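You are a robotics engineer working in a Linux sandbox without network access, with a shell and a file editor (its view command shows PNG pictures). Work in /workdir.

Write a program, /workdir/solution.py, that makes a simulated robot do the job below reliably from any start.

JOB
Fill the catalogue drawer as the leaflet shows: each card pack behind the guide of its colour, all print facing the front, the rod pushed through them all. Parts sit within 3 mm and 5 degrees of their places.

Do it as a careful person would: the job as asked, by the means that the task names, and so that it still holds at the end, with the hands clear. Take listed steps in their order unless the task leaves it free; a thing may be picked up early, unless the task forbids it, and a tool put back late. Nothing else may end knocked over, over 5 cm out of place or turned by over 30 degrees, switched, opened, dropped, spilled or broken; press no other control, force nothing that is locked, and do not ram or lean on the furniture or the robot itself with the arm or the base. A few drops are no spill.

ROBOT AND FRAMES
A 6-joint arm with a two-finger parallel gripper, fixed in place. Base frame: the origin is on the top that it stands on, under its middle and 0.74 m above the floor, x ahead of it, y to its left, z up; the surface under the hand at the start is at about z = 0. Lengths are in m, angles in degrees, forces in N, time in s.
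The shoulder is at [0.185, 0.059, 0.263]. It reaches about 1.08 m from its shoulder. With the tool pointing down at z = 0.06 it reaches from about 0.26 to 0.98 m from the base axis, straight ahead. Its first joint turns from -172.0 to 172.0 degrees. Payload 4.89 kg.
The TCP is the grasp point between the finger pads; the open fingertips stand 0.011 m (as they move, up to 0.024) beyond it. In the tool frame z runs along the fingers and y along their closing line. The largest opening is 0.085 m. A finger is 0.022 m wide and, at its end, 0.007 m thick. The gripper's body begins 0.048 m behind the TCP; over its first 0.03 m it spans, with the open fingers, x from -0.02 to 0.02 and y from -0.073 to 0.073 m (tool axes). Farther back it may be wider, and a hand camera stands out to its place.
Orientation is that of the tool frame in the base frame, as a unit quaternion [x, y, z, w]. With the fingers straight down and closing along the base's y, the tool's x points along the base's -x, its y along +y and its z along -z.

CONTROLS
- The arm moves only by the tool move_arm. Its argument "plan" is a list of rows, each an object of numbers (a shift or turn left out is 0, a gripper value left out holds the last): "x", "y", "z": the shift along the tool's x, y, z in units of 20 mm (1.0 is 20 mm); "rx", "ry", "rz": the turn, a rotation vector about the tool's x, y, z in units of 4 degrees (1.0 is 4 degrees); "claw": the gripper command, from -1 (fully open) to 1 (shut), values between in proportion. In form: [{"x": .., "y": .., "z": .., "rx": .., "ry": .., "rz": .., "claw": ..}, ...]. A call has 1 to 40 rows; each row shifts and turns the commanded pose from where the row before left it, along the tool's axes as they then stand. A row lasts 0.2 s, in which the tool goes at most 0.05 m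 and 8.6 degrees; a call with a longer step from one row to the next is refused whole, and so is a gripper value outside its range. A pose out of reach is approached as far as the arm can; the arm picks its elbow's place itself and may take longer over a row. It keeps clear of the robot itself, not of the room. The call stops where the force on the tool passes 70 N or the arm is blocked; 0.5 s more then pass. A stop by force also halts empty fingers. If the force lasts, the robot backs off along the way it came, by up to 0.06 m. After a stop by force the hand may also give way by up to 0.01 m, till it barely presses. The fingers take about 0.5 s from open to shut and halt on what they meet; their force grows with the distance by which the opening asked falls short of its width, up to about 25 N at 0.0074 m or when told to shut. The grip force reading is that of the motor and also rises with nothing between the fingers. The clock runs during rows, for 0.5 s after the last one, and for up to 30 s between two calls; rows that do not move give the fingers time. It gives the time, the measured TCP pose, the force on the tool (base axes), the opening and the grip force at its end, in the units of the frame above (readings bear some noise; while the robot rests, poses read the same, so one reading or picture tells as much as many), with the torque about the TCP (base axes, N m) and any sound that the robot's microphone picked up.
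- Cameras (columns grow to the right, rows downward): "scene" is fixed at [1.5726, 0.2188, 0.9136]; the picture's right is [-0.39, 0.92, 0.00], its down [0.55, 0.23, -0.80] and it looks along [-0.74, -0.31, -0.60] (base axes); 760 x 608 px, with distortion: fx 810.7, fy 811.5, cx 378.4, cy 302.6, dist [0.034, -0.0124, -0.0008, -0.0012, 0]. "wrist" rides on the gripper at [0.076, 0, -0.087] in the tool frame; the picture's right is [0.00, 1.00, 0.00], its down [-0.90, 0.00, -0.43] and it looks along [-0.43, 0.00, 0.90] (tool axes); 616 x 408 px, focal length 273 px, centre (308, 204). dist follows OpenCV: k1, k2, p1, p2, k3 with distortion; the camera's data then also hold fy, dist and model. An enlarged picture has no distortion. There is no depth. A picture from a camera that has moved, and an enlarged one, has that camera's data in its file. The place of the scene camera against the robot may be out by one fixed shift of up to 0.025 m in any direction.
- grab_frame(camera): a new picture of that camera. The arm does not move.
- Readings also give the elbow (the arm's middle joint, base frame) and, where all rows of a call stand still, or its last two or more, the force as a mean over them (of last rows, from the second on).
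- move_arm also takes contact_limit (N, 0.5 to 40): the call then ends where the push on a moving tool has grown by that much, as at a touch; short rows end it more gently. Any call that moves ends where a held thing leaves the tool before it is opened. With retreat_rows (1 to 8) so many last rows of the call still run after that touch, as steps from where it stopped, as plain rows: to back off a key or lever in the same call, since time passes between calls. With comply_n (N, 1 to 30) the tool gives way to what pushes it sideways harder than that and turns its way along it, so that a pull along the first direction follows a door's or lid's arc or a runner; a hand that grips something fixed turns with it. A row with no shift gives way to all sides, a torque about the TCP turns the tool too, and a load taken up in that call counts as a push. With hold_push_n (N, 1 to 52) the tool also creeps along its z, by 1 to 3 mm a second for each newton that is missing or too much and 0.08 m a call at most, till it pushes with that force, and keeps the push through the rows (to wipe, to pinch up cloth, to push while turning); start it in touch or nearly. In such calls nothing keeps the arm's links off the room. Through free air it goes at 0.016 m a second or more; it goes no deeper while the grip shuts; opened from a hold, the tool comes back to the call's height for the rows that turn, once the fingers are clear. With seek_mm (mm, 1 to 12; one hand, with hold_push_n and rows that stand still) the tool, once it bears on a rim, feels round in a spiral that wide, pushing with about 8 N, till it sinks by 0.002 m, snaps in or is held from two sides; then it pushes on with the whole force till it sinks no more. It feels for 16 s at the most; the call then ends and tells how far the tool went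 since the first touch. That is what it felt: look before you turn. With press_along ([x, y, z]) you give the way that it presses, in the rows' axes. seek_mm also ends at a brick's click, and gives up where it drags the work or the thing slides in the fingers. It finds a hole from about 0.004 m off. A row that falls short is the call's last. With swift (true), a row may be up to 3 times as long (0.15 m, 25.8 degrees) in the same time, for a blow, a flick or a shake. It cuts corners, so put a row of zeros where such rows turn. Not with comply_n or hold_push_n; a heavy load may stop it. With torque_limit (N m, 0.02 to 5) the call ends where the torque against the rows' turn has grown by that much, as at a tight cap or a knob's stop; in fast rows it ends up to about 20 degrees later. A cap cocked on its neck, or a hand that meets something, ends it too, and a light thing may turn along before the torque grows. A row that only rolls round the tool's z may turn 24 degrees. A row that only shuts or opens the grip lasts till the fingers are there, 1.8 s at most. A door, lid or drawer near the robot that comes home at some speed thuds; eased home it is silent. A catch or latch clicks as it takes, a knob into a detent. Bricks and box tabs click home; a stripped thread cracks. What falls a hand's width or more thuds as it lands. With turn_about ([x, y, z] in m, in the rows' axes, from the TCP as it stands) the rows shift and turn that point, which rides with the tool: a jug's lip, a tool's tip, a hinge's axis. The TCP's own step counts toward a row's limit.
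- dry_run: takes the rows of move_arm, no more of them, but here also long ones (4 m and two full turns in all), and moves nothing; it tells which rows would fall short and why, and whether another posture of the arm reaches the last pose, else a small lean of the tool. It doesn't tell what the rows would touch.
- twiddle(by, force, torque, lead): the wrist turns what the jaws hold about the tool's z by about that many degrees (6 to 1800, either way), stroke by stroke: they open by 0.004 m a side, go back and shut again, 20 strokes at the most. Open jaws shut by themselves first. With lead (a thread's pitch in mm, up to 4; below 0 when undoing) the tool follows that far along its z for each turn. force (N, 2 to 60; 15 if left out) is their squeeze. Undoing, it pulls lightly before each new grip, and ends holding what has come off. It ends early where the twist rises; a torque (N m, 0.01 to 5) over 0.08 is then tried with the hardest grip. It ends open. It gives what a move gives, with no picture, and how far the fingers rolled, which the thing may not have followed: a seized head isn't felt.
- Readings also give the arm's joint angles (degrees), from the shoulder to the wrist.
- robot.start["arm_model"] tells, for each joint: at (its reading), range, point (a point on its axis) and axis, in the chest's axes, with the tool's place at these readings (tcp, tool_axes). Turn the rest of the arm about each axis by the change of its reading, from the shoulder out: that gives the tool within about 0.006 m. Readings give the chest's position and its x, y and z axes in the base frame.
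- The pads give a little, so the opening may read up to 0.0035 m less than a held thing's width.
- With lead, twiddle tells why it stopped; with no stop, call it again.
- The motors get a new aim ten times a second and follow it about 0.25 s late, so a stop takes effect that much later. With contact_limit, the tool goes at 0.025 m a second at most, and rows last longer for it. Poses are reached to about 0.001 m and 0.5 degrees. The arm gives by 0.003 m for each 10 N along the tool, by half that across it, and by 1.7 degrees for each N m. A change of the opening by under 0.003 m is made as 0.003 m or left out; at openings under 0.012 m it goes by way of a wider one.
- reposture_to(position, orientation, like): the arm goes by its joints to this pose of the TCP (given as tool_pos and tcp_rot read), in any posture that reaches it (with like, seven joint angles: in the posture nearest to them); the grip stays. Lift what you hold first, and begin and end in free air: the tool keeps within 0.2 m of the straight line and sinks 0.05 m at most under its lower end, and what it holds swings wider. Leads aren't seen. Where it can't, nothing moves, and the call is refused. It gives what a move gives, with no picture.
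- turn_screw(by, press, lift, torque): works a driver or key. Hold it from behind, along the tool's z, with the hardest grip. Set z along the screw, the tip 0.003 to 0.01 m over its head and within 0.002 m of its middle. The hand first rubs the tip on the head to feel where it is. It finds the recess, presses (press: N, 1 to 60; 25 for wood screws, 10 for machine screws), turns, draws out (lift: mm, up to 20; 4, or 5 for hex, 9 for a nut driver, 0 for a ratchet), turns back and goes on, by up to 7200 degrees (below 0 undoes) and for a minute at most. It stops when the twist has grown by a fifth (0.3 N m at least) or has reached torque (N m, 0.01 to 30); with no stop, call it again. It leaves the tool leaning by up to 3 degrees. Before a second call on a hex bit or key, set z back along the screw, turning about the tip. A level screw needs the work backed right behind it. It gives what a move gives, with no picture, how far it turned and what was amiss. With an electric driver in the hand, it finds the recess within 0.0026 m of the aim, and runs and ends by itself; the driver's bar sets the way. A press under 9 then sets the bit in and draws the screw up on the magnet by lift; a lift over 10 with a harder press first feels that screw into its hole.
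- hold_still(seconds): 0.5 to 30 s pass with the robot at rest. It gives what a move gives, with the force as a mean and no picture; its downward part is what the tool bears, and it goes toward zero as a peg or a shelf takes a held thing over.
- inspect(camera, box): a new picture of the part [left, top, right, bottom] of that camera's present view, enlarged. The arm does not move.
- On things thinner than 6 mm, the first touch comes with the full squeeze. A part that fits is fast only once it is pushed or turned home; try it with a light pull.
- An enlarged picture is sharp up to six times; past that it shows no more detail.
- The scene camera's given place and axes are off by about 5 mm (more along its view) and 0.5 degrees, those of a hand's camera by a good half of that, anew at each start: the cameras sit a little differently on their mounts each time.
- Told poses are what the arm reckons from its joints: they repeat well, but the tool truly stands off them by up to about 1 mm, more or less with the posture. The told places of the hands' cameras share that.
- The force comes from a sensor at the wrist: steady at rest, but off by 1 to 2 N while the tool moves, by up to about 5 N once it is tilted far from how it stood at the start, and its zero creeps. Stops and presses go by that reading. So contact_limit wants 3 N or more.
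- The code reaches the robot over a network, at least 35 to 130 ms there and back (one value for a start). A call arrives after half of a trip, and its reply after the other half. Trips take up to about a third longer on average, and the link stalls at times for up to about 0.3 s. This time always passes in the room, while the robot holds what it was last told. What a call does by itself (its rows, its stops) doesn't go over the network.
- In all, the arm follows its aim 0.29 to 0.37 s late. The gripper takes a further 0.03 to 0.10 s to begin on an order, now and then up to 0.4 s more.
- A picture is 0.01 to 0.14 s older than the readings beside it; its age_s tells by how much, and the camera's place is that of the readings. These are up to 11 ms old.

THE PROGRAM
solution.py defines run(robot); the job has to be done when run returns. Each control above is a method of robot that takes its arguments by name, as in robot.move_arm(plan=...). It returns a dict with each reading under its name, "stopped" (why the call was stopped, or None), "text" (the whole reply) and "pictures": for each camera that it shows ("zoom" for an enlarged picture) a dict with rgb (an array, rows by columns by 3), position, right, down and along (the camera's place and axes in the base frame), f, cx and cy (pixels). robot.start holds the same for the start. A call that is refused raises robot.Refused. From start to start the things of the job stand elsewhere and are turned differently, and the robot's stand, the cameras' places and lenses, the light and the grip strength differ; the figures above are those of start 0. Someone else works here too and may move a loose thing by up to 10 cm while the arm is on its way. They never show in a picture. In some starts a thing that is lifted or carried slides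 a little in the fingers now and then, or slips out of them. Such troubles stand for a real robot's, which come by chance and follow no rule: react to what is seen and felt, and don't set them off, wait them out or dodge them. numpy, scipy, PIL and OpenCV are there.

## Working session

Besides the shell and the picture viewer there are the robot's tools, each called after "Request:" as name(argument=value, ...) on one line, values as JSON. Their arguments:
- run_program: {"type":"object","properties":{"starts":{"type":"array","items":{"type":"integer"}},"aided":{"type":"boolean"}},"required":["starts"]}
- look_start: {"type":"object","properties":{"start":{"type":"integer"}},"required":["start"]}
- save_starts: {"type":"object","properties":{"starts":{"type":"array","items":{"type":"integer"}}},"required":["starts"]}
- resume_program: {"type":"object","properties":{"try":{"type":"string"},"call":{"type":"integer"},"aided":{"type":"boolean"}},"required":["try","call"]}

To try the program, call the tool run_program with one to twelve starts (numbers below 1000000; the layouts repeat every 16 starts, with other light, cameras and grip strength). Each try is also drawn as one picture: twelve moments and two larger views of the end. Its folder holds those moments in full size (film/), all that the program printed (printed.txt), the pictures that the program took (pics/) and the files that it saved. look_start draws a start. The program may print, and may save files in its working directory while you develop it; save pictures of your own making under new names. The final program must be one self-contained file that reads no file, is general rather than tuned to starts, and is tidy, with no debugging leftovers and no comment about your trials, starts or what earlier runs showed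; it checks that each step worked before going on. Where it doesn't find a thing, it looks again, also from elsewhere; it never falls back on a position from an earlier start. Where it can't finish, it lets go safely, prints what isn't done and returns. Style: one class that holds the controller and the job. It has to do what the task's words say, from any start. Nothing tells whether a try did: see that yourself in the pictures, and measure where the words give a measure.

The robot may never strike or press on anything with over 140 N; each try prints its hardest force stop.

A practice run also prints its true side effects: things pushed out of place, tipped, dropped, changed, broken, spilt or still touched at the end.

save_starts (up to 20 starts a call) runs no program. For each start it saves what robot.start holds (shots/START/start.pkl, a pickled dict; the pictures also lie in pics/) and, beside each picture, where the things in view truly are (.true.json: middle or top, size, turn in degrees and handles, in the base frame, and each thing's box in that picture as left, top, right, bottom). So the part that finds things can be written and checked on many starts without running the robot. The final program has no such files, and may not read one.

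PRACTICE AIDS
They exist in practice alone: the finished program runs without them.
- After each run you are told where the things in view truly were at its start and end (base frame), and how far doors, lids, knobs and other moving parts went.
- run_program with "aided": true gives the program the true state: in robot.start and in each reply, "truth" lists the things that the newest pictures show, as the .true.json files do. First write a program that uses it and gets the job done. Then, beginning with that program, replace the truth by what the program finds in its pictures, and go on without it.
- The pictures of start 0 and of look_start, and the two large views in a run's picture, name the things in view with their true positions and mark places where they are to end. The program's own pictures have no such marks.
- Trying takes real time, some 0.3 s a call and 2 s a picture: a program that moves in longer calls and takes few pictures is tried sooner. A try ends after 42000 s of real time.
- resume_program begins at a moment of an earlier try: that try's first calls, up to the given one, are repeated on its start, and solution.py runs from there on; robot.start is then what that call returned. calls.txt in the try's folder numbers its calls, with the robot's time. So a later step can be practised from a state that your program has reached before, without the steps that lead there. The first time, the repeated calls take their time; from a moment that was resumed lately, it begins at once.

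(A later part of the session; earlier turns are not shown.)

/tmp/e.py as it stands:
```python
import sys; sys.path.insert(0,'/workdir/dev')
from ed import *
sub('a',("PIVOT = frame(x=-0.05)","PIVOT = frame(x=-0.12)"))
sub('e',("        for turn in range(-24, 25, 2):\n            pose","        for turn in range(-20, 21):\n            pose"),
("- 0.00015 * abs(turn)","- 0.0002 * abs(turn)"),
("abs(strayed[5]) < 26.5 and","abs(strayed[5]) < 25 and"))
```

```bash
cd /workdir && cat src/c.py src/d.py
```

```text
    # ------------------------------------------------------------------------------ handling

    def release_height(self, name, grasp):
        """How far over its seat a part is when the fingertips come down to the guide behind it."""
        if name not in PACKS[1:]:
            return 0.0
        tips = apply(grasp, [(-0.011, 0, FINGERTIP), (0.011, 0, FINGERTIP)])
        return BOARD_HEIGHT + 0.0018 - tips[:, 2].min()

    def fits_drawer(self, name, grasp):
        """Whether a part that is held like this can be set into its seat."""
        seat = self.poses["drawer"] @ SEATS[name] @ grasp
        lowest, opening = self.release_height(name, grasp), THICKNESS[name] + 0.004
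        poses = np.array([raised(seat, lowest + z) for z in (0, 0.01, 0.11)])
        return (grasp[2, 2] < -0.8 and reachable(*poses)
                and self.clearance(poses, [name], opening, bare=True).min() > 0.0008)

    def can_take(self, name, grasp):
        poses = np.array([drawn_back(self.poses[name] @ grasp, d) for d in (0, 0.01, 0.02)])
        opening = width_at(name, grasp) + FINGER_ROOM
        return reachable(*poses) and self.clearance(poses, [name], opening).min() > 0.002

    def choose_grasp(self, name):
        """A grasp that takes a part from where it is straight into its seat, or None."""
        if name in PACKS:
            places = [(20 * abs(x), x, PACK_HEIGHT - 0.012) for x in np.linspace(-0.05, 0.05, 41)]
        else:
            places = [(cost, TAB[name.split()[0]], TAB_HEIGHT - depth)
                      for cost, depth in enumerate((0.016, 0.013, 0.01))]
        options = [(cost + abs(tilt) / 15, pinch(x, z, tilt, turn))
                   for cost, x, z in places for tilt in range(-35, 36, 5) for turn in (0, 180)]
        return next((grasp for _, grasp in sorted(options, key=lambda option: option[0])
                     if self.can_take(name, grasp) and self.fits_drawer(name, grasp)), None)

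    def hover(self, name, grasp):
        self.grip(width_at(name, grasp) + FINGER_ROOM)
        self.travel(self.within_reach(drawn_back(self.poses[name] @ grasp, 0.04)))

    def close_on(self, name, grasp):
        goal, width = self.poses[name] @ grasp, width_at(name, grasp)
        if not self.feel([(drawn_back(goal, 0.02), 0.01), (goal, 0.005)]):
            self.lose(name, "is in the fingers' way")
        if by_edges(grasp) or name == "rod" and apply(grasp, (0, 0, FINGERTIP))[2] > -0.003:
            # Feel for what the part lies on; wide open fingers reach deeper as they close.
            self.grip(width + 0.003)
            self.feel([(goal @ frame(z=0.004), 0.0005)], 3)
            self.move(drawn_back(self.aim, 0.0012 * by_edges(grasp)))
            self.grip(width - 0.009)
        else:
            self.grip(0)
        if not max(width - 0.004, 0.0015) < self.opening < width + 0.002:
            self.grip(self.opening + 0.01)
            self.lose(name, "isn't between the fingers")
        self.held, self.grasp, self.taken_from = name, grasp, self.poses[name]
        self.in_hand = inv(self.aim) @ self.taken_from

    def pick(self, name, grasp, spread):
        """Look once more from close by, then close the fingers on the thing."""
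        self.hover(name, grasp)
        view = self.close_view("wrist" if self.aim[2, 2] < -0.3 else "scene", self.outline(name))
        least = 0.5 if name == "rod" else GOOD_MATCH
        if not self.confirm([view], name, spread, self.poses[name], least=least, trust=1.2):
            self.lose(name)
        self.close_on(name, grasp)

    def lift(self, height):
        start = self.aim[2, 3]
        if not (self.rise(start + min(height, 0.025), 0.008) and self.rise(start + height)):
            raise RuntimeError("the hand is held back")

    def release(self, room=0.004):
        self.held = None
        self.grip(self.opening + room)
        self.move(drawn_back(self.aim, 0.025), 0.008)
        self.rise(0.2)

    def set_down(self, place):
        goal = place @ inv(self.in_hand)
        self.travel(raised(goal, 0.05))
        self.feel([(raised(goal, 0.008), 0.005), (raised(goal, -0.002), 0.001)])
        self.release(FINGER_ROOM)

    def carry(self, name, grasp, place):
        self.hover(name, grasp)
        self.close_on(name, grasp)
        self.lift(0.06)
        self.set_down(place)

    def put_back(self):
        """Set the held thing down where it was taken from or, failing that, where the hand is."""
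        try:
            self.set_down(self.taken_from)
        except RuntimeError:
            if self.held:
                self.feel([(raised(self.aim, -self.aim[2, 3]), 0.004)])
                self.release(FINGER_ROOM)

    # --------------------------------------------------------------------- packs and guides

    def over_seat(self, height, forward=0.0, aside=0.0, turn=0.0):
        """The tool pose that puts the held part that far above, ahead of and beside its seat."""
        seat = self.poses["drawer"] @ SEATS[self.held]
        return seat @ frame(aside, -forward, height, rz=turn) @ inv(self.in_hand)

    def off_seat(self, name):
        return between(self.poses["drawer"] @ SEATS[name], self.poses[name])

    def foot_ends(self):
        """Where both ends of the held part's lower edge are, from the middle of its seat."""
        return apply(frame(*self.off_seat(self.held)), [(-0.065, 0, 0), (0.065, 0, 0)])

    def check_drawer(self, views):
        if not self.refit(views, "drawer", ON_TABLE / 2, level(self.poses["drawer"])):
            self.lose("drawer")

    def check_hold(self, drawer_too=True):
        """Measure how the held thing sits in the fingers, and where the drawer is."""
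        part, drawer = self.outline(self.held), self.outline("drawer")
        views = [self.close_view("scene", np.r_[part, drawer]), self.close_view("wrist", part)]
        if drawer_too:
            self.check_drawer([views[0], self.close_view("wrist", drawer)])
        guesses = [self.tool @ frame(z=0.015, rx=roll) @ frame(z=-0.015) @ self.in_hand
                   for roll in ([0] if self.held == "rod" else [0, -3, 3])]
        if not self.refit(views, self.held, IN_FINGERS, *guesses):
            raise RuntimeError(f"the {self.held} doesn't sit in the fingers as it should")
        self.in_hand = inv(self.tool) @ self.poses[self.held]

    def lower_pack(self):
        """Pass in front of the last guide's tab, then go down between the drawer's walls."""
        rim, end = RIM - FLOOR, self.release_height(self.held, inv(self.in_hand))
        self.feel([(self.over_seat(0.104, 0.003), 0.008), (self.over_seat(0.07, 0.003), 0.005),
                   (self.over_seat(rim + 0.004), 0.005), (self.over_seat(rim - 0.003), 0.002),
                   (self.over_seat(end + 0.001), 0.004)])
        if self.foot_ends()[:, 2].max() > end + 0.004:
            raise RuntimeError(f"the {self.held} met something on its way down")
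        aside, behind_seat, _ = self.foot_ends().mean(0)
        if np.hypot(aside, behind_seat) > 0.0006:
            self.feel([(self.over_seat(end + 0.001, behind_seat, -aside), 0.001)])

    def enter_grooves(self, aside):
        """Ease the guide past the rim with a wiggle that dies away; tell whether it is in."""
        rim, beats = RIM - FLOOR, np.arange(39)
        heights = np.interp(beats, [0, 30, 38], [rim + 0.0015, rim - 0.002, rim - 0.005])
        fading = np.minimum((38 - beats) / 8, 1)
        swings = np.sin(np.outer(beats, [1.1, 0.5, 0.75])) * fading[:, None]
        wiggle = swings * [0.0023, 0.001, 0.7] + [0, aside, 0]
        self.feel([(self.over_seat(rim + 0.003), 0.002)])
        self.follow([self.over_seat(z, *rest) for z, rest in zip(heights, wiggle)], contact_limit=9)
        self.check_hold(drawer_too=False)
        return self.foot_ends()[:, 2].max() < rim - 0.001

    def lower_guide(self):
        above = RIM - FLOOR + 0.006
        if not self.feel([(self.over_seat(0.09, 0.001), 0.008), (self.over_seat(above), 0.005)]):
            raise RuntimeError(f"the {self.held} met something on its way down")
        # The end that is farther from the fingers jams when it rubs, so keep off its side.
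        aside = 0.012 * inv(self.in_hand)[0, 3]
        for _ in range(5):
            self.check_hold()
            if self.enter_grooves(aside):
                for more in np.sign(aside) * np.array([0, 0.0008, -0.0008]):
                    legs = (self.foot_ends()[:, 2].mean(), 0.001), (0.006, 0.003), (0.0005, 0.002)
                    self.feel([(self.over_seat(z, 0, aside + more), pace) for z, pace in legs], 7)
                    if self.foot_ends()[:, 2].max() < 0.005:
                        return
            self.move(raised(self.aim, above - self.foot_ends()[:, 2].min()), 0.005)
        raise RuntimeError(f"the {self.held} doesn't go into its grooves")

    def in_seat(self, name, tolerance=0.003):
        seat, middle = self.poses["drawer"] @ SEATS[name], frame(*SHAPES[name].bounds.mean(0))
        off = between(seat @ middle, self.poses[name] @ middle)
        off[2] = max(off[2], 0)
        return norm(off[:3]) < tolerance and norm(off[3:]) < 5

    def sits_right(self, views, name, tolerance=0.003):
        return (self.refit(views, name, IN_SEAT, self.poses["drawer"] @ SEATS[name])
                and self.in_seat(name, tolerance))

    def locate_part(self, name):
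        if name in GUIDES and name not in self.poses:
            self.locate_guides()
        if name in self.last_seen or name not in self.poses:
            self.locate_fallen(name)
        elif name in PACKS:
            self.locate_pack(name)
        else:
            self.locate_guide(name)

    def take_part(self, name):
        for _ in range(5):
            self.last_seen[name] = self.poses[name]
            grasp = self.choose_grasp(name)
            if grasp is not None:
                self.pick(name, grasp, ON_TABLE / 2 if name in PACKS else IN_SLOT)
                return self.lift(CARRY_HEIGHT + FLOOR)
            grasps = self.possible_grasps(name)
            if grasps:
                self.lay_at_edge(name, grasps)
            else:
                self.drag_clear(name)
        raise RuntimeError(f"there is no way to grip the {name}")

    def seat_part(self, name):
        self.travel(self.over_seat(CARRY_HEIGHT))
        self.check_hold()
        if name in PACKS:
            self.lower_pack()
        else:
            self.lower_guide()
        self.release()
        # A pack has some play between its guides till the rod has centred it.
        tolerance = 0.0045 if name in PACKS else 0.003
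        views = [self.close_view(camera, self.outline("drawer")) for camera in ("wrist", "scene")]
        if not (self.sits_right(views, name, tolerance)
                or self.sits_right(views + self.locate_drawer(), name, tolerance)):
            self.lose(name, "doesn't sit in its place")

    def file_part(self, name):
        if "drawer" not in self.poses:
            self.locate_drawer()
        if self.held and not self.fits_drawer(name, self.grasp):
            self.put_back()
        if not self.held:
            self.locate_part(name)
            if not self.in_seat(name):
                self.take_part(name)
        if self.held:
            self.seat_part(name)
        self.seated.append(name)

    # ------------------------------------------------------------------------- fallen parts

    def right_way_up(self, views, name, poses):
        """For each pose, how well the guide's tab or the pack's hole shows where it would be."""
        if name in GUIDES:
            tabs = apply_all(poses, self.random.uniform(*SHAPES[name].boxes[1], (60, 3)))
            return self.coloured(views, self.colour_maps(views, name), tabs).mean(1)
        discs = [[[(r * np.cos(a), y, HOLE_HEIGHT - FLOOR + r * np.sin(a)) for a in range(12)]
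                  for r in (0.002, 0.007)] for y in SHAPES[name].bounds[:, 1]]
        light = self.colours_at(views, [view.rgb.max(2) + 1 for view in views],
                                np.array([apply(pose, discs) for pose in poses]))
        hole, paper = np.moveaxis(np.percentile(light, 75, axis=-1), -1, 0)
        slant = unit(apply_all(inv(poses), [self.eye(view)[:3, 3] for view in views]))[..., 1].T
        weights = np.maximum(slant[..., None] * [-1, 1], 0) ** 2
        return np.average(np.nan_to_num(1 - hole / paper), axis=(0, 2), weights=weights)

    def fit_fallen(self, views, name, guesses):
        """Measure a part that may lie any way round; tell whether it was there."""
        if name == "rod":
            guesses = [unrolled(guess) @ frame(x, rz=turn)
                       for guess in guesses[:3] for x in (0, -0.02, 0.02) for turn in (0, 180)]
            return self.refit(views, name, FALLEN, *guesses)
        guesses = [pose for guess in guesses for pose in half_turns(name, guess)]
        if not self.refit(views, name, FALLEN, *guesses, least=0.7):
            return False
        poses, matches = zip(*[self.measure(views, name, pose, IN_SEAT)
                               for pose in half_turns(name, self.poses[name])])
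        poses = np.array(poses)
        scores = matches + self.right_way_up(views, name, poses) + 0.1 * poses[:, 2, 2]
        pose = poses[scores.argmax()]
        one_sided = name in GUIDES and TAB[name.split()[0]]
        self.poses[name] = pose if one_sided else self.facing(views, name, pose)
        return True

    def look_round(self, place, reach, height):
        """Views from three sides and from the scene camera of what is within reach of a place."""
        points = place + reach * np.r_[np.eye(2, 3), -np.eye(2, 3)]
        views = [self.look_at(points, height * apply(frame(rz=way), (0.52, 0, 1)))
                 for way in self.random.uniform(0, 60) + np.array([0, 120, 240])]
        return views + [self.close_view("scene", points)]

    def locate_fallen(self, name):
        """Search for a part where it was last seen or, if that was done, on the whole table."""
        self.grip(0.085)
        seen = self.poses.pop(name, self.last_seen.pop(name, None))
        if seen is not None:
            middle, extent = seen[:2, 3], (0.27, 0.27)
            views = self.look_round(np.r_[middle, 0.04], 0.2, 0.3)
        else:
            views, middle, extent = self.survey(), self.middle, (0.6, 0.45)
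        places = [apply(guess, SHAPES[name].boxes[0].mean(0))
                  for guess in self.search_fallen(views, name, middle, extent, 0.008)]
        reach = SHAPES[name].bounds[1, 0] + 0.01
        while places:
            views = self.look_round(places[0], reach, 0.22)
            guesses = self.search_fallen(views, name, places[0][:2], [reach + 0.035] * 2, 0.004)
            if guesses and self.fit_fallen(views, name, guesses):
                return
            places = [place for place in places if norm(place - places[0]) > 0.08]
        raise RuntimeError(f"the {name} isn't to be seen")

    def locate_table_edge(self):
        """Measure the table's free edge, where it passes the middle of the work area."""
        along = apply(inv(self.table), [*self.middle, 0])[0]
        stretch = apply(self.table, [(along + x, TABLE_EDGE + y, 0)
                                     for x in (-0.15, 0.15) for y in (-0.06, 0.06)])
        views = [self.look_at(stretch, y * self.table[:3, 1] + [0, 0, 0.28]) for y in (0.15, 0.03)]
        pose, match = max((self.measure(views, "table", self.table @ frame(y=y), ALONG_WALL)
                           for y in np.linspace(-0.06, 0.06, 7)), key=lambda fit: fit[1])
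        if match < 0.75:
            raise RuntimeError("the table's edge isn't to be seen")
        self.table = pose

    def possible_grasps(self, name):
        """The grasps that can take a part from where it lies, the safest first."""
        pose = self.poses[name]
        ranked = sorted(spare_grasps(name), key=lambda option: option[0] + (pose @ option[1])[2, 2])
        return [grasp for _, grasp in ranked
                if (pose @ grasp)[2, 2] < -0.45 and self.can_take(name, grasp)]

    def drag_clear(self, name):
        """Press on a part that can't be gripped, and draw it to where there is room and reach."""
        def merit(shift):
            above = frame(*edges.mean(0) + shift) @ DOWN
            return sum(min(self.room(edges + share * shift, ["table", name]).min(), 0.03)
                       for share in (0.2, 0.6, 1)) - norm(self.within_reach(above) - above)

        shape, pose = SHAPES[name], self.poses[name]
        edges = apply(pose, shape.starts[:, :3])
        shift = max((distance * frame(rz=heading(pose) + way)[:3, 0]
                     for way in range(0, 360, 15) for distance in (0.055, 0.025)), key=merit)
        points = apply(pose, self.random.uniform(*shape.boxes[0], (150, 3)))
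        costs = norm(points - points.mean(0), axis=1) - self.random.uniform(1, 3.5) * points[:, 2]
        for point, tilt, turn in itertools.product(points[costs.argsort()], (0, -18, 18, -35, 35),
                                                   range(0, 360, 45)):
            touch = frame(*point, rz=heading(self.aim) + turn) @ pinch(0, 0, tilt)
            path = np.array([raised(touch, 0.05), touch, frame(*shift) @ touch])
            if reachable(*path) and self.clearance(path, ["table", name], 0).min() > 0.005:
                self.grip(0)
                self.travel(path[0])
                self.feel([(raised(touch, 0.025), 0.005), (raised(touch, -0.003), 0.001)])
                self.move(frame(*shift) @ self.aim, 0.002, hold_push_n=5,
                          press_along=(-touch[2, :3]).tolist())
                self.lift(0.06)
                break
        self.locate_fallen(name)

    def way_to_edge(self, name, grasps):
        """One of the grasps, and where it can lay the part flat, jutting over the table's edge."""
        lying, along = self.poses[name], apply(inv(self.table), [*self.middle, 0])[0]
        try:
            for turn, x, roll in itertools.product((0, 90, -90, 180), (0, -0.06, -0.15), (0, 180)):
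                pose = frame(rz=turn) @ frame(rx=90) @ frame(rz=roll)
                box = apply(pose, corners(SHAPES[name].bounds))
                shift = [along + x, TABLE_EDGE - OVERHANG, 0] - box.min(0)
                place = self.poses[name] = self.table @ frame(*shift) @ pose
                edges = apply(place, SHAPES[name].starts[:, :3])
                if self.room(edges, ["table", name]).min() < 0.02:
                    continue
                above = inv(place) @ raised(place, 0.006)
                grasp = next((each for each in grasps if self.can_take(name, above @ each)), None)
                if grasp is not None and (turn or self.choose_grasp(name) is not None):
                    return grasp, place
            raise RuntimeError(f"there is no place to lay the {name} down")
        finally:
            self.poses[name] = lying

    def lay_at_edge(self, name, grasps):
        """Move a fallen part to the table's edge, where the fingers can get at both its faces."""
        self.locate_table_edge()
        grasp, place = self.way_to_edge(name, grasps)
        self.carry(name, grasp, place)
        views = self.look_round(apply(place, SHAPES[name].bounds.mean(0)), 0.075, 0.22)
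        if not self.fit_fallen(views, name, [place]):
            self.lose(name)
```

```bash
cd /workdir && cat src/e.py; cat dev/debug.py
```

```text
    # ------------------------------------------------------------------------------ the rod

    def rod_at(self, depth):
        """The rod's pose when its tip is that far behind the drawer's front face."""
        return self.poses["drawer"] @ frame(x=FRONT_FACE - depth - ROD_TIP, z=HOLE_HEIGHT)

    def rod_depth(self):
        return FRONT_FACE - apply(inv(self.poses["drawer"]) @ self.poses["rod"], (ROD_TIP, 0, 0))[0]

    def stroke_end(self, grasp, depth):
        """How deep the hand can bring the rod from that depth on, without a new hold."""
        depths = np.r_[np.arange(depth, ROD_HOME, 0.003), ROD_HOME]
        poses = np.array([self.rod_at(each) @ grasp for each in depths])
        gaps = self.clearance(poses, ["rod"], width_at("rod", grasp) + 0.005, bare=True)
        free = gaps > np.clip(gaps[0] - 0.0005, 0.0015 if depth > 0 else 0.004, 0.004)
        free &= apply(inv(self.poses["drawer"]), poses[:, :3, 3])[:, 0] > FRONT_FACE + 0.027
        return depths[max(np.cumprod(free).sum() - 1, 0)] if reachable(poses[0]) else depth

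    def longest_stroke(self, holds, depth, enough):
        """Of holds given as (x, z, tilt, turn), the one that gets the rod farthest, and how far."""
        holds = [hold for hold in holds if self.can_take("rod", pinch(*hold))]
        if not holds:
            return None, depth
        ends = [self.stroke_end(pinch(*hold), depth) for hold in holds]
        best = np.argmax([(end if end < enough else enough + 0.01) - 0.0003 * abs(hold[2])
                          for hold, end in zip(holds, ends)])
        return pinch(*holds[best]), ends[best]

    def rod_grasp(self):
        """A grasp that takes the rod from where it lies well into the drawer, or None."""
        places = np.arange(-0.03, 0.045, 0.008)
        holds = itertools.product(places, [-0.006], range(0, -31, -5), (180, 0))
        grasp, end = self.longest_stroke(holds, ROD_READY - 0.003, 0.11)
        return grasp if end > 0.04 else None

    def turn_for_rod(self):
        """The least turn of the drawer that leaves the rod room in front of it once it is full."""
        known, drawer, options = self.poses, self.poses["drawer"], []
        lane = np.array([(FRONT_FACE + x, 0, HOLE_HEIGHT) for x in np.arange(0.02, 0.27, 0.01)])
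        sides = SHAPES["drawer"].starts[::4, :3]
        for turn in np.arange(-MOST_TURN, MOST_TURN + 1) - self.drawer_turned:
            pose = drawer @ PIVOT @ frame(rz=turn) @ inv(PIVOT)
            ahead = self.room(apply(pose, lane), ["table", "drawer", *SEATS]).min()
            beside = self.room(apply(pose, sides), ["table", "drawer", *self.seated]).min()
            if turn == 0:
                options.append((min(ahead, 0.033) + 0.003, turn, pose))
            elif beside > 0.002:
                options.append((min(ahead, 0.033) - 0.0002 * abs(turn), turn, pose))
        try:
            for _, turn, pose in sorted(options, key=lambda option: -option[0]):
                self.poses = {**known, "drawer": pose, **{key: pose @ SEATS[key] for key in PARTS}}
                if self.rod_grasp() is not None:
                    return turn
            raise RuntimeError("there is no room for the rod in front of the drawer")
        finally:
            self.poses = known

    def turn_drawer(self, turn):
        """Swing the drawer's front aside by pushing on the end of its front board."""
        side = -np.sign(turn)
        touch = frame(y=side * 0.088) @ pinch(FRONT_FACE - 0.008, FRONT_TOP - 0.018, turn=-90)
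        ready = self.poses["drawer"] @ frame(y=side * 0.007) @ touch
        self.grip(0)
        self.travel(raised(ready, 0.05))
        arc = [self.poses["drawer"] @ PIVOT @ frame(rz=angle) @ inv(PIVOT) @ touch
               for angle in np.linspace(0, turn, 5)]
        if self.feel([(ready, 0.008)]):
            self.drawer_turned += turn
            self.feel([(pose, 0.004) for pose in arc], 25)
            self.poses["drawer"] = level(self.aim @ inv(touch))
            self.move(self.poses["drawer"] @ frame(y=side * 0.007) @ touch)
        self.lift(0.09)

    def clear_way(self):
        for _ in range(5):
            self.locate_drawer()
            turn = self.turn_for_rod()
            if turn == 0:
                return
            self.turn_drawer(turn)
        raise RuntimeError("there is no room for the rod in front of the drawer")

    def plan_ahead(self):
        """Make room for the rod while the drawer is empty, as packs creep when it is pushed."""
        try:
            self.locate_guides()
            self.locate_rod()
            self.clear_way()
        except RuntimeError as trouble:
            print(f"Left for later: {trouble}.")
            self.rise(0.23)

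    def return_rod(self):
        """Lay a fallen rod back into its cradle, where the fingers can reach well round it."""
        rest = max(level(self.poses["cradle"]) @ ROD_IN_CRADLE,
                   key=lambda pose: pose[:3, 0] @ self.poses["rod"][:3, 0])
        places, depths = (0.05, 0.03, 0.005, -0.02, 0.118, -0.08), (0.006, 0.0025, 0.0005)
        for tilt, x, depth, turn in itertools.product((0, -8, -16), places, depths, (0, 180)):
            grasp = pinch(x, -depth, tilt, turn)
            if self.can_take("rod", grasp) and reachable(rest @ grasp, raised(rest @ grasp, 0.05)):
                self.carry("rod", grasp, rest)
                return self.locate_rod()
        self.drag_clear("rod")

    def take_rod(self):
        if not self.locate_rod() and self.rod_grasp() is None:
            self.return_rod()
        self.clear_way()
        self.pick("rod", self.rod_grasp(), IN_SLOT)
        heights = np.arange(0.012, 0.05, 0.002)
        gaps = self.clearance(np.array([raised(self.aim, z) for z in heights]))
        self.lift(heights[gaps.argmax()])

    def show_rod(self):
        """Hold the rod over the drawer, across the scene camera's view, and measure it there."""
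        place = self.poses["drawer"][:2, 3]
        across = heading(self.lenses["scene"].told)
        options = [frame(*place, 0.14, rz=across + turn) @ inv(self.in_hand) for turn in (0, 180)]
        self.travel(max(options, key=lambda pose: (reachable(pose), -len(sweep(self.aim, pose)))))
        self.check_hold()

    def way_to_hole(self):
        """Tool poses that bring the rod down, with its knob swung aside if need be, and in line."""
        grasp, ready, ways = inv(self.in_hand), self.rod_at(ROD_READY), []
        for swing in range(-24, 25, 2):
            beside = ready @ frame(ROD_TIP, 0, 0.005, rz=swing) @ frame(-ROD_TIP) @ grasp
            ways.append(np.r_[sweep(raised(beside, 0.11), beside, 0.005),
                              sweep(beside, ready @ grasp, 0.005)])
        return min(ways, key=lambda way: overreach(way) + 0.02 * len(way)
                   + (np.maximum(1 - self.clearance(way) / 0.02, 0) ** 3).sum())

    def start_rod(self):
        """Bring the rod's tip through the drawer's front, and on as far as one grip allows."""
        if self.held != "rod":
            self.take_rod()
        self.show_rod()
        way = self.way_to_hole()
        if not reachable(way[0]):
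            self.put_back()
            raise RuntimeError("the rod has slid too far in the fingers")
        self.travel(way[0])
        try:
            if not self.follow(way, contact_limit=4):
                raise RuntimeError("the rod met something on its way down")
            self.check_drawer([self.close_view("scene", self.outline("drawer"))])
            self.enter_hole()
        except RuntimeError:
            if self.held:
                self.threaded = 0.0
                self.follow(way[norm(way - self.aim, axis=(1, 2)).argmin()::-1])
            raise
        self.threaded = self.rod_depth()
        self.release()

    def enter_hole(self):
        """Push the rod in; if it has tipped in the fingers, feel for the hole and just start it."""
        grasp = inv(self.in_hand)
        fingers = frame(x=grasp[0, 3])
        end = self.threaded = self.stroke_end(grasp, 0.012)
        for droop in (0, 1, -1, 2, -2, 3, 4, 5, 6, 7):
            hold = fingers @ frame(ry=-droop) @ inv(fingers) @ grasp
            legs = [(self.rod_at(depth) @ hold, pace)
                    for depth, pace in ((-0.006, 0.003), (0.012, 0.0015), (end, 0.003))]
            if self.feel(legs[:2], 6):
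                self.feel(legs[2:], 8)
                return
            self.move(*legs[0])
            end = min(end, 0.022)
        raise RuntimeError("the rod doesn't go into its hole")

    def resting_rod(self, depth):
        """The threaded rod's pose: its knob hangs down as far as the holes or the table let it."""
        sag = np.degrees(min(ROD_PLAY / max(depth - 0.008, 0.008), 0.0092 / (0.25 - depth)))
        hole = frame(FRONT_FACE, 0, ROD_REST, ry=sag if depth < 0.175 else 0)
        return self.poses["drawer"] @ hole @ frame(x=-depth - ROD_TIP)

    def gauge_rod(self):
        """Measure how deep the rod is in: about where it was left or, failing that, anywhere."""
        for depths in ([self.threaded], np.linspace(0.015, ROD_HOME, 15)):
            guess = self.poses["rod"] = self.resting_rod(depths[0])
            outside = boxes_mm((1000 * (ROD_TIP + depths[0]), 130, -20, 20, 0, 9))[0]
            views = [self.look_at(apply(guess, corners(outside)), guess[:3, :3] @ (0.05, y, 0.24))
                     for y in (-0.06, 0.06)]
            self.check_drawer([self.close_view("scene", self.outline("drawer"))])
            if self.refit(views, "rod", IN_HOLE, *map(self.resting_rod, depths)):
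                self.threaded = min(self.rod_depth(), ROD_HOME)
                self.poses["rod"] = self.resting_rod(self.threaded)
                return
        self.threaded = 0.0
        self.lose("rod")

    def push_knob(self):
        """Where there is no room to hold the rod, push on its end with the fingers shut."""
        self.grip(0)
        first, last = self.poses["rod"] @ frame(x=0.005), self.resting_rod(ROD_HOME + 0.003)
        touches = [pinch(ROD_KNOB + 0.013, -0.003, tilt, turn)
                   for tilt in (10, 0, -10, -20) for turn in (180, 0)]
        for share, touch in itertools.product((1, 0.6, 0.3), touches):
            path = sweep(first @ touch, last @ touch, 0.0015)
            path = path[:int(share * len(path))]
            above = raised(path[0], 0.04)
            if reachable(above, *path) and self.clearance(path, ["rod"]).min() > 0.002:
                self.travel(above)
                if self.feel([(path[0], 0.005)]):
                    self.follow(path, contact_limit=5)
                    self.poses["rod"] = self.tool @ inv(touch)
                    self.threaded = min(self.rod_depth(), ROD_HOME)
                    self.move(self.poses["rod"] @ frame(x=0.003) @ touch)
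                return self.lift(0.12)
        raise RuntimeError("there is no room to push the rod")

    def advance_rod(self):
        """Take a new hold, lift the rod level so that it doesn't drag the packs, and push it on.

        Tells whether that stroke was meant to bring it home.
        """
        places = [*np.arange(ROD_COLLAR - 0.018, ROD_TIP + self.threaded + 0.035, -0.012), ROD_KNOB]
        holds = itertools.product(places, [-0.004], range(30, -31, -10), (180, 0))
        grasp, end = self.longest_stroke(holds, self.threaded, ROD_HOME)
        if end < min(self.threaded + 0.01, ROD_HOME):
            self.push_knob()
            return True
        self.hover("rod", grasp)
        self.close_on("rod", grasp)
        legs = [(self.threaded, 0.002), (max(self.threaded, end - 0.005), 0.003),
                (end + 0.003 * (end == ROD_HOME), 0.0007)]
        try:
            self.feel([(raised(self.rod_at(depth), -0.0005) @ grasp, pace)
                       for depth, pace in legs], 5)
        finally:
            self.poses["rod"] = self.tool @ inv(grasp)
            self.threaded = min(self.rod_depth(), ROD_HOME)
        self.release()
        return end == ROD_HOME

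    def thread_rod(self):
        if "drawer" not in self.poses:
            self.locate_drawer()
        if self.threaded <= 0:
            self.start_rod()
        self.gauge_rod()
        for _ in range(8):
            last_stroke = self.advance_rod()
            self.gauge_rod()
            if last_stroke and self.threaded > ROD_HOME - 0.002:
                self.seated.append("rod")
                return
        raise RuntimeError("the rod doesn't go all the way in")

    # ------------------------------------------------------------------------------ the job

    def persist(self, step, *arguments):
        """Do a step. After a setback, draw back and go at it again; if it recurs, grip anew."""
        setbacks = []
        while len(setbacks) < 7:
            try:
                if setbacks:
                    print(f"Trying again: {setbacks[-1]}.")
                    self.rise(0.23)
                    if self.held and setbacks[-1] in setbacks[:-1]:
                        self.put_back()
                return step(*arguments)
            except RuntimeError as trouble:
                setbacks.append(str(trouble))
        raise RuntimeError(setbacks[-1])

    def check_all(self):
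        views = self.locate_drawer() + [self.close_view("scene", self.outline("drawer"))]
        self.seated = ["rod"] + [name for name in PARTS if self.sits_right(views, name)]

    def let_go(self):
        try:
            if self.held:
                self.put_back()
            self.rise(0.23)
        except (RuntimeError, self.robot.Refused) as trouble:
            print(f"While letting go: {trouble}.")

    def run(self):
        try:
            self.persist(self.get_bearings)
            self.plan_ahead()
            for name in PARTS:
                self.persist(self.file_part, name)
            self.persist(self.thread_rod)
            self.persist(self.check_all)
        except Exception as trouble:
            print(f"Stopping: {trouble}.")
            self.let_go()
        missing = [name for name in (*PARTS, "rod") if name not in self.seated]
        print(f"Not in place: {', '.join(missing)}." if missing else "The drawer is filled.")


def run(robot):
    DrawerJob(robot).run()


# ======================= development only =======================
import time as _time, pickle as _pickle, traceback as _tb
np.set_printoptions(suppress=True, linewidth=220, precision=2)
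_LOG = open('log.txt', 'w')
def P(*a): print(*a, file=_LOG, flush=True)
_NAMES = {"catalogue drawer": "drawer", "brass drawer rod": "rod", "rod cradle": "cradle", "slotted stand": "stand", "leaflet": "leaflet"}
for _c in ORDER: _NAMES[_c + " card pack"] = _c + " pack"; _NAMES[_c + " guide board"] = _c + " guide"
def MM(v): return np.round(np.asarray(v) * [1e3, 1e3, 1e3, 1, 1, 1], 2)
class Spy:
    def __init__(s, r): s.r = r; s.start = r.start; s.Refused = r.Refused; s.T = {}; s.n = 0; s.clock = 0; s.take(r.start)
    def take(s, d):
        for t in d.get('truth', None) or []:
            if t['name'] in _NAMES: s.T[_NAMES[t['name']]] = t
        s.clock = d.get('clock', s.clock)
    def __getattr__(s, k):
        def f(**kw):
            s.n += 1
            d = getattr(s.r, k)(**kw); s.take(d); s.last = d
            if k == 'move_arm':
                extra = {a: b for a, b in d.items() if 'sound' in a or 'heard' in a}
                P(f"  #{s.n} t={s.clock:.0f} move {len(kw['plan'])} {({a: b for a, b in kw.items() if a != 'plan'} or '')} p={np.round(np.array(d['tool_pos'])*1e3,1)} w={d['gripper_width']*1e3:.1f} F={d['wrist_force']} M={d['moment']}", d['stopped'] or '', extra or '', ' '.join(l for l in d['text'].splitlines() if 'short' in l or 'reach' in l or 'hear' in l or 'thud' in l)[:250])
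            return d
        return f
class Dev(DrawerJob):
    def __init__(s, robot):
        s.states = []
        spy = Spy(robot)
        if len(robot.start.get('pictures', {})) < 2:
            spy.start = dict(robot.start, pictures={c: robot.grab_frame(camera=c)['pictures'][c] for c in ('scene', 'wrist')})
            if 'tool_pos' not in spy.start: spy.start = dict(robot.hold_still(seconds=0.5), pictures=spy.start['pictures'])
        super().__init__(spy)
        if 'RESUME' in globals():
            import base64
            st = _pickle.loads(base64.b64decode(RESUME))
            if isinstance(st, list): st = min(st, key=lambda q: norm(q['tool'] - s.tool))
            for k, v in st.items():
                if k == 'T': spy.T = v
                elif k not in ('n', 'camera', 'tool', 'opening'): setattr(s, k, v)
            if s.table is None and s.leaflet is not None: s.table = frame(*s.leaflet[:2, 3], rz=90 * round(heading(s.leaflet) / 90))
    def err(s, name, pose):
        t = s.robot.T.get(name)
        if t is None: return ''
        c = apply(pose, SHAPES[name].bounds.mean(0) * [0, 0, 1]) if name != 'leaflet' else apply(pose, [0, .021, .133])
        return f"ERR {np.round((c - t['centre']) * 1e3, 1)} yaw {(heading(pose) - t['yaw'] + 180) % 360 - 180:.1f} tilt {t.get('tilt')}"
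    def state(s):
        return dict(mounts=dict(s.mounts), poses=dict(s.poses), leaflet=s.leaflet, table=s.table, last_seen=dict(s.last_seen), grey=dict(s.grey), seated=list(s.seated), held=s.held, in_hand=s.in_hand, tool=s.tool, opening=s.opening, middle=s.middle, aim=s.aim, frontward=s.frontward, drawer_turned=s.drawer_turned, grasp=s.grasp, taken_from=s.taken_from, threaded=getattr(s, 'threaded', 0))
    def as_view(s, camera, picture):
        v = super().as_view(camera, picture); v.n = s.robot.n
        if hasattr(s, 'threaded'):
            s.states.append(dict(s.state(), n=v.n, camera=camera, T=dict(s.robot.T)))
            _pickle.dump(s.states, open('states.pkl', 'wb'))
        return v
    def measure(s, views, name, guess, *a, **k):
        t = _time.process_time(); pose, match = super().measure(views, name, guess, *a, **k)
        P(f"measure{'0' if k.get('hunts') == 0 else ''} {name} pics {[v.n for v in views]} match {match:.2f} moved {MM(between(guess, pose))} {s.err(name, pose)} cpu {_time.process_time() - t:.1f}")
        return pose, match
    def search(s, views, name, *a, **k):
        t = _time.process_time(); pose, score = super().search(views, name, *a, **k)
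        P(f"search {name} score {score:.2f} at {pose[:3, 3] * 1e3} {s.err(name, pose)} cpu {_time.process_time() - t:.1f}")
        return pose, score
    def search_fallen(s, views, name, *a, **k):
        t = _time.process_time(); r = super().search_fallen(views, name, *a, **k)
        P(f"search_fallen {name} n {len(r)} {s.err(name, r[0]) if r else ''} cpu {_time.process_time() - t:.1f}")
        return r
    def calibrate(s, views, *a):
        t = _time.process_time(); m = super().calibrate(views, *a)
        P(f"calibrate {views[0].camera} pics {[v.n for v in views]} mount {MM(between(np.eye(4), s.mounts[views[0].camera]))} {s.err('drawer', s.poses['drawer'])} cpu {_time.process_time() - t:.1f}")
        return m
    def facing(s, views, name, pose):
        inks = [[round(float(s.ink(v, name, p)), 2) for v in views] for p in (pose, pose @ ABOUT)]
        P('ink', name, inks)
        pose = super().facing(views, name, pose); P('facing', name, s.err(name, pose)); return pose
    def check_hold(s, *a, **k):
        r = super().check_hold(*a, **k)
        P('HOLD', s.held, 'tool in part', MM(between(DOWN if s.in_hand[0, 0] > 0 else ABOUT @ DOWN, inv(s.in_hand))), 'vs seat', MM(between(s.poses['drawer'] @ SEATS[s.held], s.poses[s.held])))
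        return r
    def feel(s, *a, **k):
        r = super().feel(*a, **k)
        if s.held: P('    feel', r, 'vs seat', MM(between(s.poses['drawer'] @ SEATS[s.held], s.poses[s.held])))
        return r
    def sits_right(s, views, name, *a):
        r = super().sits_right(views, name, *a)
        m = frame(*SHAPES[name].bounds.mean(0))
        P('SITS', name, r, MM(between(s.poses['drawer'] @ SEATS[name] @ m, s.poses[name] @ m)) if name in s.poses else '')
        if name != 'rod' and name in s.poses: P('  back ink', [round(float(s.ink(v, name, s.poses[name] @ ABOUT)), 2) for v in views])
        return r
    def close_on(s, name, g):
        P('CLOSE', name, apply(g, (0, 0, FINGERTIP)) * 1e3, 'along', g[:3, 2], 'dir', np.sign(g[0, 0])); return super().close_on(name, g)
    def choose_grasp(s, name):
        g = super().choose_grasp(name)
        if g is not None: P('GRASP', name, apply(g, (0, 0, FINGERTIP)) * 1e3, 'tilt', np.degrees(np.arcsin(g[0, 2])).round(), 'dir', np.sign(g[0, 0]))
        return g
def _trace(k):
    def f(s, *a, **kw):
        P(f"> {k} {[x for x in a if isinstance(x, (str, float, int, np.integer))]} (after call {s.robot.n})")
        try: r = getattr(DrawerJob, k)(s, *a, **kw)
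        except Exception as e: P(f"! {k}: {e!r}"); raise
        if isinstance(r, (bool, np.bool_, float)): P(f"< {k} {r}")
        return r
    setattr(Dev, k, f)
for _k in "plan_ahead survey get_bearings locate locate_pack locate_guides locate_rod pick file_part lower_pack lower_guide release let_go in_place clear_way thread_rod nudge set_aside stand_up turn_drawer enter_grooves start_rod take_rod show_rod check_all enter_hole gauge_rod advance_rod locate_guide push_rod_home locate_drawer locate_fallen lay_at_edge drag_clear locate_table_edge fit_fallen take_part return_rod push_knob".split():
    if hasattr(DrawerJob, _k): _trace(_k)
def run(robot):
    job = Dev(robot)
    try: experiment(job)
    except Exception: P(_tb.format_exc()); print(_tb.format_exc()[-100:])
    T = job.robot.T
    if 'drawer' in T:
        D = frame(*T['drawer']['centre'][:2], rz=T['drawer']['yaw']); offs = {}
        if 'drawer' in job.poses and abs(between(D, job.poses['drawer'])[5]) < 1: D = frame(*D[:2, 3], rz=heading(job.poses['drawer']))
        for n in SEATS:
            if n in T: offs[n] = MM(between(D @ SEATS[n] @ frame(*SHAPES[n].bounds.mean(0) * [0, 0, 1]), frame(*T[n]['centre'], rz=T[n]['yaw'])))[[0, 1, 2, 5]]
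        for n in offs:
            if norm(offs[n][:3]) < 50 or n in job.seated: P('TRUE', n, offs[n])
        w = max(offs, key=lambda n: norm(offs[n][:3])); P('WORST', w, offs[w], 'yaw', max(abs(o[3]) for o in offs.values()))
def experiment(job): job.run()
```

```bash
cd /workdir && grep -nE "^[>!]|stopped|short|Error" runs/075_start231/log.txt | cut -c1-260 | head -80; cat runs/075_start231/printed.txt; ls runs/075_start231 runs/075_start231/pics | head -30
```

```text
1:> get_bearings [] (after call 0)
2:> survey [] (after call 0)
36:> plan_ahead [] (after call 20)
37:> locate_guides [] (after call 20)
60:> locate_rod [] (after call 24)
69:> clear_way [] (after call 28)
70:> locate_drawer [] (after call 28)
78:> turn_drawer [np.int64(-3)] (after call 32)
86:> locate_drawer [] (after call 39)
94:> file_part ['orange pack'] (after call 43)
95:> locate_pack ['orange pack'] (after call 43)
102:> take_part ['orange pack'] (after call 47)
104:> pick ['orange pack'] (after call 47)
113:  #54 t=120 move 7  p=[ 852.  -257.4  186.8] w=0.0 F=[0.1, 0.3, -0.1] M=[-0.04, 0.02, -0.02] stopped in row 5: the held thing left the tool; the commanded pose is now the measured one  
114:! take_part: RuntimeError('the orange pack slipped out of the fingers')
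115:! file_part: RuntimeError('the orange pack slipped out of the fingers')
117:> file_part ['orange pack'] (after call 55)
118:> locate_fallen ['orange pack'] (after call 55)
128:> fit_fallen ['orange pack'] (after call 70)
157:> take_part ['orange pack'] (after call 70)
158:> drag_clear ['orange pack'] (after call 70)
161:  #73 t=169 move 34 {'contact_limit': 4} p=[ 843.6 -230.5   48.2] w=0.0 F=[-0.1, 0.1, 0.6] M=[-0.02, -0.04, 0.01] stopped in row 34: the force on the tool changed by as much as was asked; the commanded pose now lies on the row's line, as far along as the t
165:> locate_fallen ['orange pack'] (after call 76)
175:> fit_fallen ['orange pack'] (after call 91)
204:> lay_at_edge ['orange pack'] (after call 91)
205:> locate_table_edge [] (after call 91)
227:  #106 t=254 move 20 {'contact_limit': 4} p=[432.1 100.1  25. ] w=74.8 F=[0.0, 0.4, -1.6] M=[-0.06, -0.01, 0.01] stopped in row 12: the force on the tool changed by as much as was asked; the commanded pose now lies on the row's line, as far along as the to
229:> release [0.009] (after call 106)
236:> fit_fallen ['orange pack'] (after call 116)
250:> pick ['orange pack'] (after call 116)
260:  #124 t=296 move 40  p=[296.2 144.7 300.3] w=24.0 F=[2.2, -1.1, -0.7] M=[0.21, 0.26, -0.1]   out of reach, approached as far as the arm can: row 22 (row 22: the arm would meet the robot's body; short by 0.015 m and 1.0 degrees)
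261:! file_part: RuntimeError('the arm fell short of its goal')
263:> file_part ['orange pack'] (after call 125)
264:  #126 t=300 move 23  p=[296.3 144.7 300.3] w=24.0 F=[2.0, -1.3, -0.9] M=[0.22, 0.24, -0.07]   out of reach, approached as far as the arm can: row 1 (row 1: the arm would meet the robot's body; short by 0.017 m and 2.0 degrees)
265:! file_part: RuntimeError('the arm fell short of its goal')
267:  #128 t=303 move 21  p=[296.3 144.7 300.3] w=24.0 F=[2.4, -1.0, -0.5] M=[0.22, 0.29, -0.14]   out of reach, approached as far as the arm can: row 1 (row 1: the arm would meet the robot's body; short by 0.015 m and 2.0 degrees)
269:  #130 t=316 move 37 {'contact_limit': 4} p=[297.7 143.6  69.6] w=24.0 F=[1.7, -1.5, 0.5] M=[0.13, 0.22, -0.04] stopped in row 21: the force on the tool changed by as much as was asked; the commanded pose now lies on the row's line, as far along as the too
271:> release [0.009] (after call 130)
275:> file_part ['orange pack'] (after call 133)
276:> locate_fallen ['orange pack'] (after call 133)
282:! locate_fallen: RuntimeError("the orange pack isn't to be seen")
283:! file_part: RuntimeError("the orange pack isn't to be seen")
285:> file_part ['orange pack'] (after call 142)
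286:> locate_fallen ['orange pack'] (after call 142)
288:> survey [] (after call 143)
296:! locate_fallen: RuntimeError("the orange pack isn't to be seen")
297:! file_part: RuntimeError("the orange pack isn't to be seen")
299:> file_part ['orange pack'] (after call 155)
300:> locate_fallen ['orange pack'] (after call 155)
302:> survey [] (after call 156)
310:! locate_fallen: RuntimeError("the orange pack isn't to be seen")
311:! file_part: RuntimeError("the orange pack isn't to be seen")
313:> file_part ['orange pack'] (after call 168)
314:> locate_fallen ['orange pack'] (after call 168)
316:> survey [] (after call 169)
324:! locate_fallen: RuntimeError("the orange pack isn't to be seen")
325:! file_part: RuntimeError("the orange pack isn't to be seen")
326:> let_go [] (after call 180)
Trying again: the orange pack slipped out of the fingers.
Trying again: the arm fell short of its goal.
Trying again: the arm fell short of its goal.
Trying again: the orange pack isn't to be seen.
Trying again: the orange pack isn't to be seen.
Trying again: the orange pack isn't to be seen.
Stopping: the orange pack isn't to be seen.
Not in place: orange pack, orange guide, white pack, white guide, blue pack, blue guide, yellow pack, yellow guide, pink pack, pink guide, green pack, green guide, rod.
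runs/075_start231:
calls.txt
film
film.png
log.txt
pics
printed.txt
solution.py
states.pkl

runs/075_start231/pics:
000_scene.json
000_scene.png
000_wrist.json
000_wrist.png
004_wrist.json
004_wrist.png
007_wrist.json
007_wrist.png
010_wrist.json
010_wrist.png
012_wrist.json
012_wrist.png
013_zoom.json
013_zoom.png
016_zoom.json
016_zoom.png
018_zoom.json
018_zoom.png
020_zoom.json
```

```bash
cd /workdir && sed -n 248,275p runs/075_start231/log.txt | cut -c1-330; grep -nE "^[!]|short by" runs/075_start219/log.txt | cut -c1-330; grep -h "short by" runs/07[0-5]*/log.txt | grep -oE "p=\[[^]]*\]|\(row.*" | paste - - | cut -c1-200 | sort | uniq -c | sort -rn | head -40
```

```text
< fit_fallen True
GRASP orange pack [ 0.  0. 63.] tilt 0.0 dir 1.0
> pick ['orange pack'] (after call 116)
  #117 t=272 move 1  p=[521.   45.6 145. ] w=33.1 F=[-0.6, 0.6, 0.0] M=[-0.1, -0.09, 0.0]   
  #118 t=279 move 28  p=[431.7 188.6  12.4] w=33.1 F=[2.3, -1.8, 1.5] M=[0.16, -0.05, -0.35]   
measure0 orange pack pics [119] match 0.97 moved [ 0.08 -0.02 -0.11 -0.01 -0.01 -0.17] ERR [ 0.2 -0.3  0.7] yaw 0.2 tilt 90 cpu 0.0
measure orange pack pics [119] match 0.97 moved [ 0.08 -0.03 -0.11 -0.01 -0.01 -0.17] ERR [ 0.2 -0.3  0.7] yaw 0.2 tilt 90 cpu 0.1
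CLOSE orange pack [ 0.  0. 63.] along [ 0. -0. -1.] dir 1.0
  #120 t=282 move 8 {'contact_limit': 4} p=[431.6 148.5  12.8] w=33.1 F=[2.6, -2.0, 1.0] M=[0.09, -0.04, -0.4]   
  #121 t=283 move 1  p=[431.6 148.6  12.7] w=24.0 F=[2.1, -2.1, 1.3] M=[0.07, -0.04, -0.35]   
  #122 t=285 move 5  p=[431.6 148.6  37.8] w=24.0 F=[2.0, -2.2, -1.0] M=[0.12, -0.06, -0.32]   
  #123 t=287 move 7  p=[431.7 148.7 138.8] w=24.0 F=[2.4, -2.4, -1.0] M=[0.11, -0.06, -0.38]   
  #124 t=296 move 40  p=[296.2 144.7 300.3] w=24.0 F=[2.2, -1.1, -0.7] M=[0.21, 0.26, -0.1]   out of reach, approached as far as the arm can: row 22 (row 22: the arm would meet the robot's body; short by 0.015 m and 1.0 degrees)
! file_part: RuntimeError('the arm fell short of its goal')
  #125 t=297 move 2  p=[296.3 144.7 300.3] w=24.0 F=[2.1, -1.3, -1.1] M=[0.18, 0.21, -0.09]   
> file_part ['orange pack'] (after call 125)
  #126 t=300 move 23  p=[296.3 144.7 300.3] w=24.0 F=[2.0, -1.3, -0.9] M=[0.22, 0.24, -0.07]   out of reach, approached as far as the arm can: row 1 (row 1: the arm would meet the robot's body; short by 0.017 m and 2.0 degrees)
! file_part: RuntimeError('the arm fell short of its goal')
  #127 t=301 move 2  p=[296.3 144.7 300.3] w=24.0 F=[1.7, -1.3, -0.6] M=[0.23, 0.22, -0.04]   
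  #128 t=303 move 21  p=[296.3 144.7 300.3] w=24.0 F=[2.4, -1.0, -0.5] M=[0.22, 0.29, -0.14]   out of reach, approached as far as the arm can: row 1 (row 1: the arm would meet the robot's body; short by 0.015 m and 2.0 degrees)
  #129 t=312 move 40 {'contact_limit': 4} p=[297.  144.4 144.2] w=24.0 F=[2.5, -1.8, -0.3] M=[0.29, 0.3, -0.06]   
  #130 t=316 move 37 {'contact_limit': 4} p=[297.7 143.6  69.6] w=24.0 F=[1.7, -1.5, 0.5] M=[0.13, 0.22, -0.04] stopped in row 21: the force on the tool changed by as much as was asked; the commanded pose now lies on the row's line, as far along as the tool got  
    feel False vs seat [-429.53 -237.21   19.35   58.82  -17.65  -54.42]
> release [0.009] (after call 130)
  #131 t=318 move 1  p=[297.7 143.7  69.5] w=33.1 F=[1.9, -0.9, 0.5] M=[0.17, 0.19, -0.05]   
  #132 t=319 move 5  p=[291.3 163.2  83.7] w=33.1 F=[1.7, -1.8, 0.4] M=[0.16, 0.11, -0.02]  {'heard': 'thud, thud'} heard: thud, thud
  #133 t=321 move 7  p=[290.5 162.3 200.7] w=33.1 F=[2.0, -1.3, 0.9] M=[0.16, 0.2, -0.09]   
> file_part ['orange pack'] (after call 133)
115:! file_part: RuntimeError('the orange pack slipped out of the fingers')
214:  #104 t=235 move 40  p=[274.9 149.3 295.7] w=24.0 F=[-0.9, 1.0, -2.6] M=[-0.06, -0.06, 0.0]   out of reach, approached as far as the arm can: row 17 (row 17: the arm would meet the robot's body; short by 0.018 m and 3.0 degrees)
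215:! file_part: RuntimeError('the arm fell short of its goal')
218:  #106 t=239 move 24  p=[275.4 147.7 295.7] w=24.0 F=[-1.4, 1.1, -2.5] M=[-0.05, -0.08, 0.03]   out of reach, approached as far as the arm can: row 1 (row 1: the arm would meet the robot's body; short by 0.011 m and 2.0 degrees)
219:! file_part: RuntimeError('the arm fell short of its goal')
656:! file_part: RuntimeError('the pink pack slipped out of the fingers')
755:  #376 t=743 move 40  p=[292.8 207.9 311.1] w=24.0 F=[-1.1, 0.5, -1.6] M=[0.07, 0.0, 0.02]   out of reach, approached as far as the arm can: row 23 (row 23: the arm would meet the robot's body; short by 0.014 m and 3.0 degrees)
756:! file_part: RuntimeError('the arm fell short of its goal')
759:  #378 t=747 move 21  p=[292.7 207.9 311.1] w=24.0 F=[-1.2, 0.8, -1.5] M=[0.05, -0.02, 0.0]   out of reach, approached as far as the arm can: row 1 (row 1: the arm would meet the robot's body; short by 0.016 m and 3.0 degrees)
760:! file_part: RuntimeError('the arm fell short of its goal')
      1 p=[296.3 144.7 300.3]	(row 1: the arm would meet the robot's body; short by 0.017 m and 2.0 degrees)
      1 p=[296.3 144.7 300.3]	(row 1: the arm would meet the robot's body; short by 0.015 m and 2.0 degrees)
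      1 p=[296.2 144.7 300.3]	(row 22: the arm would meet the robot's body; short by 0.015 m and 1.0 degrees)
      1 p=[292.8 207.9 311.1]	(row 23: the arm would meet the robot's body; short by 0.014 m and 3.0 degrees)
      1 p=[292.7 207.9 311.1]	(row 1: the arm would meet the robot's body; short by 0.016 m and 3.0 degrees)
      1 p=[275.4 147.7 295.7]	(row 1: the arm would meet the robot's body; short by 0.011 m and 2.0 degrees)
      1 p=[274.9 149.3 295.7]	(row 17: the arm would meet the robot's body; short by 0.018 m and 3.0 degrees)
```

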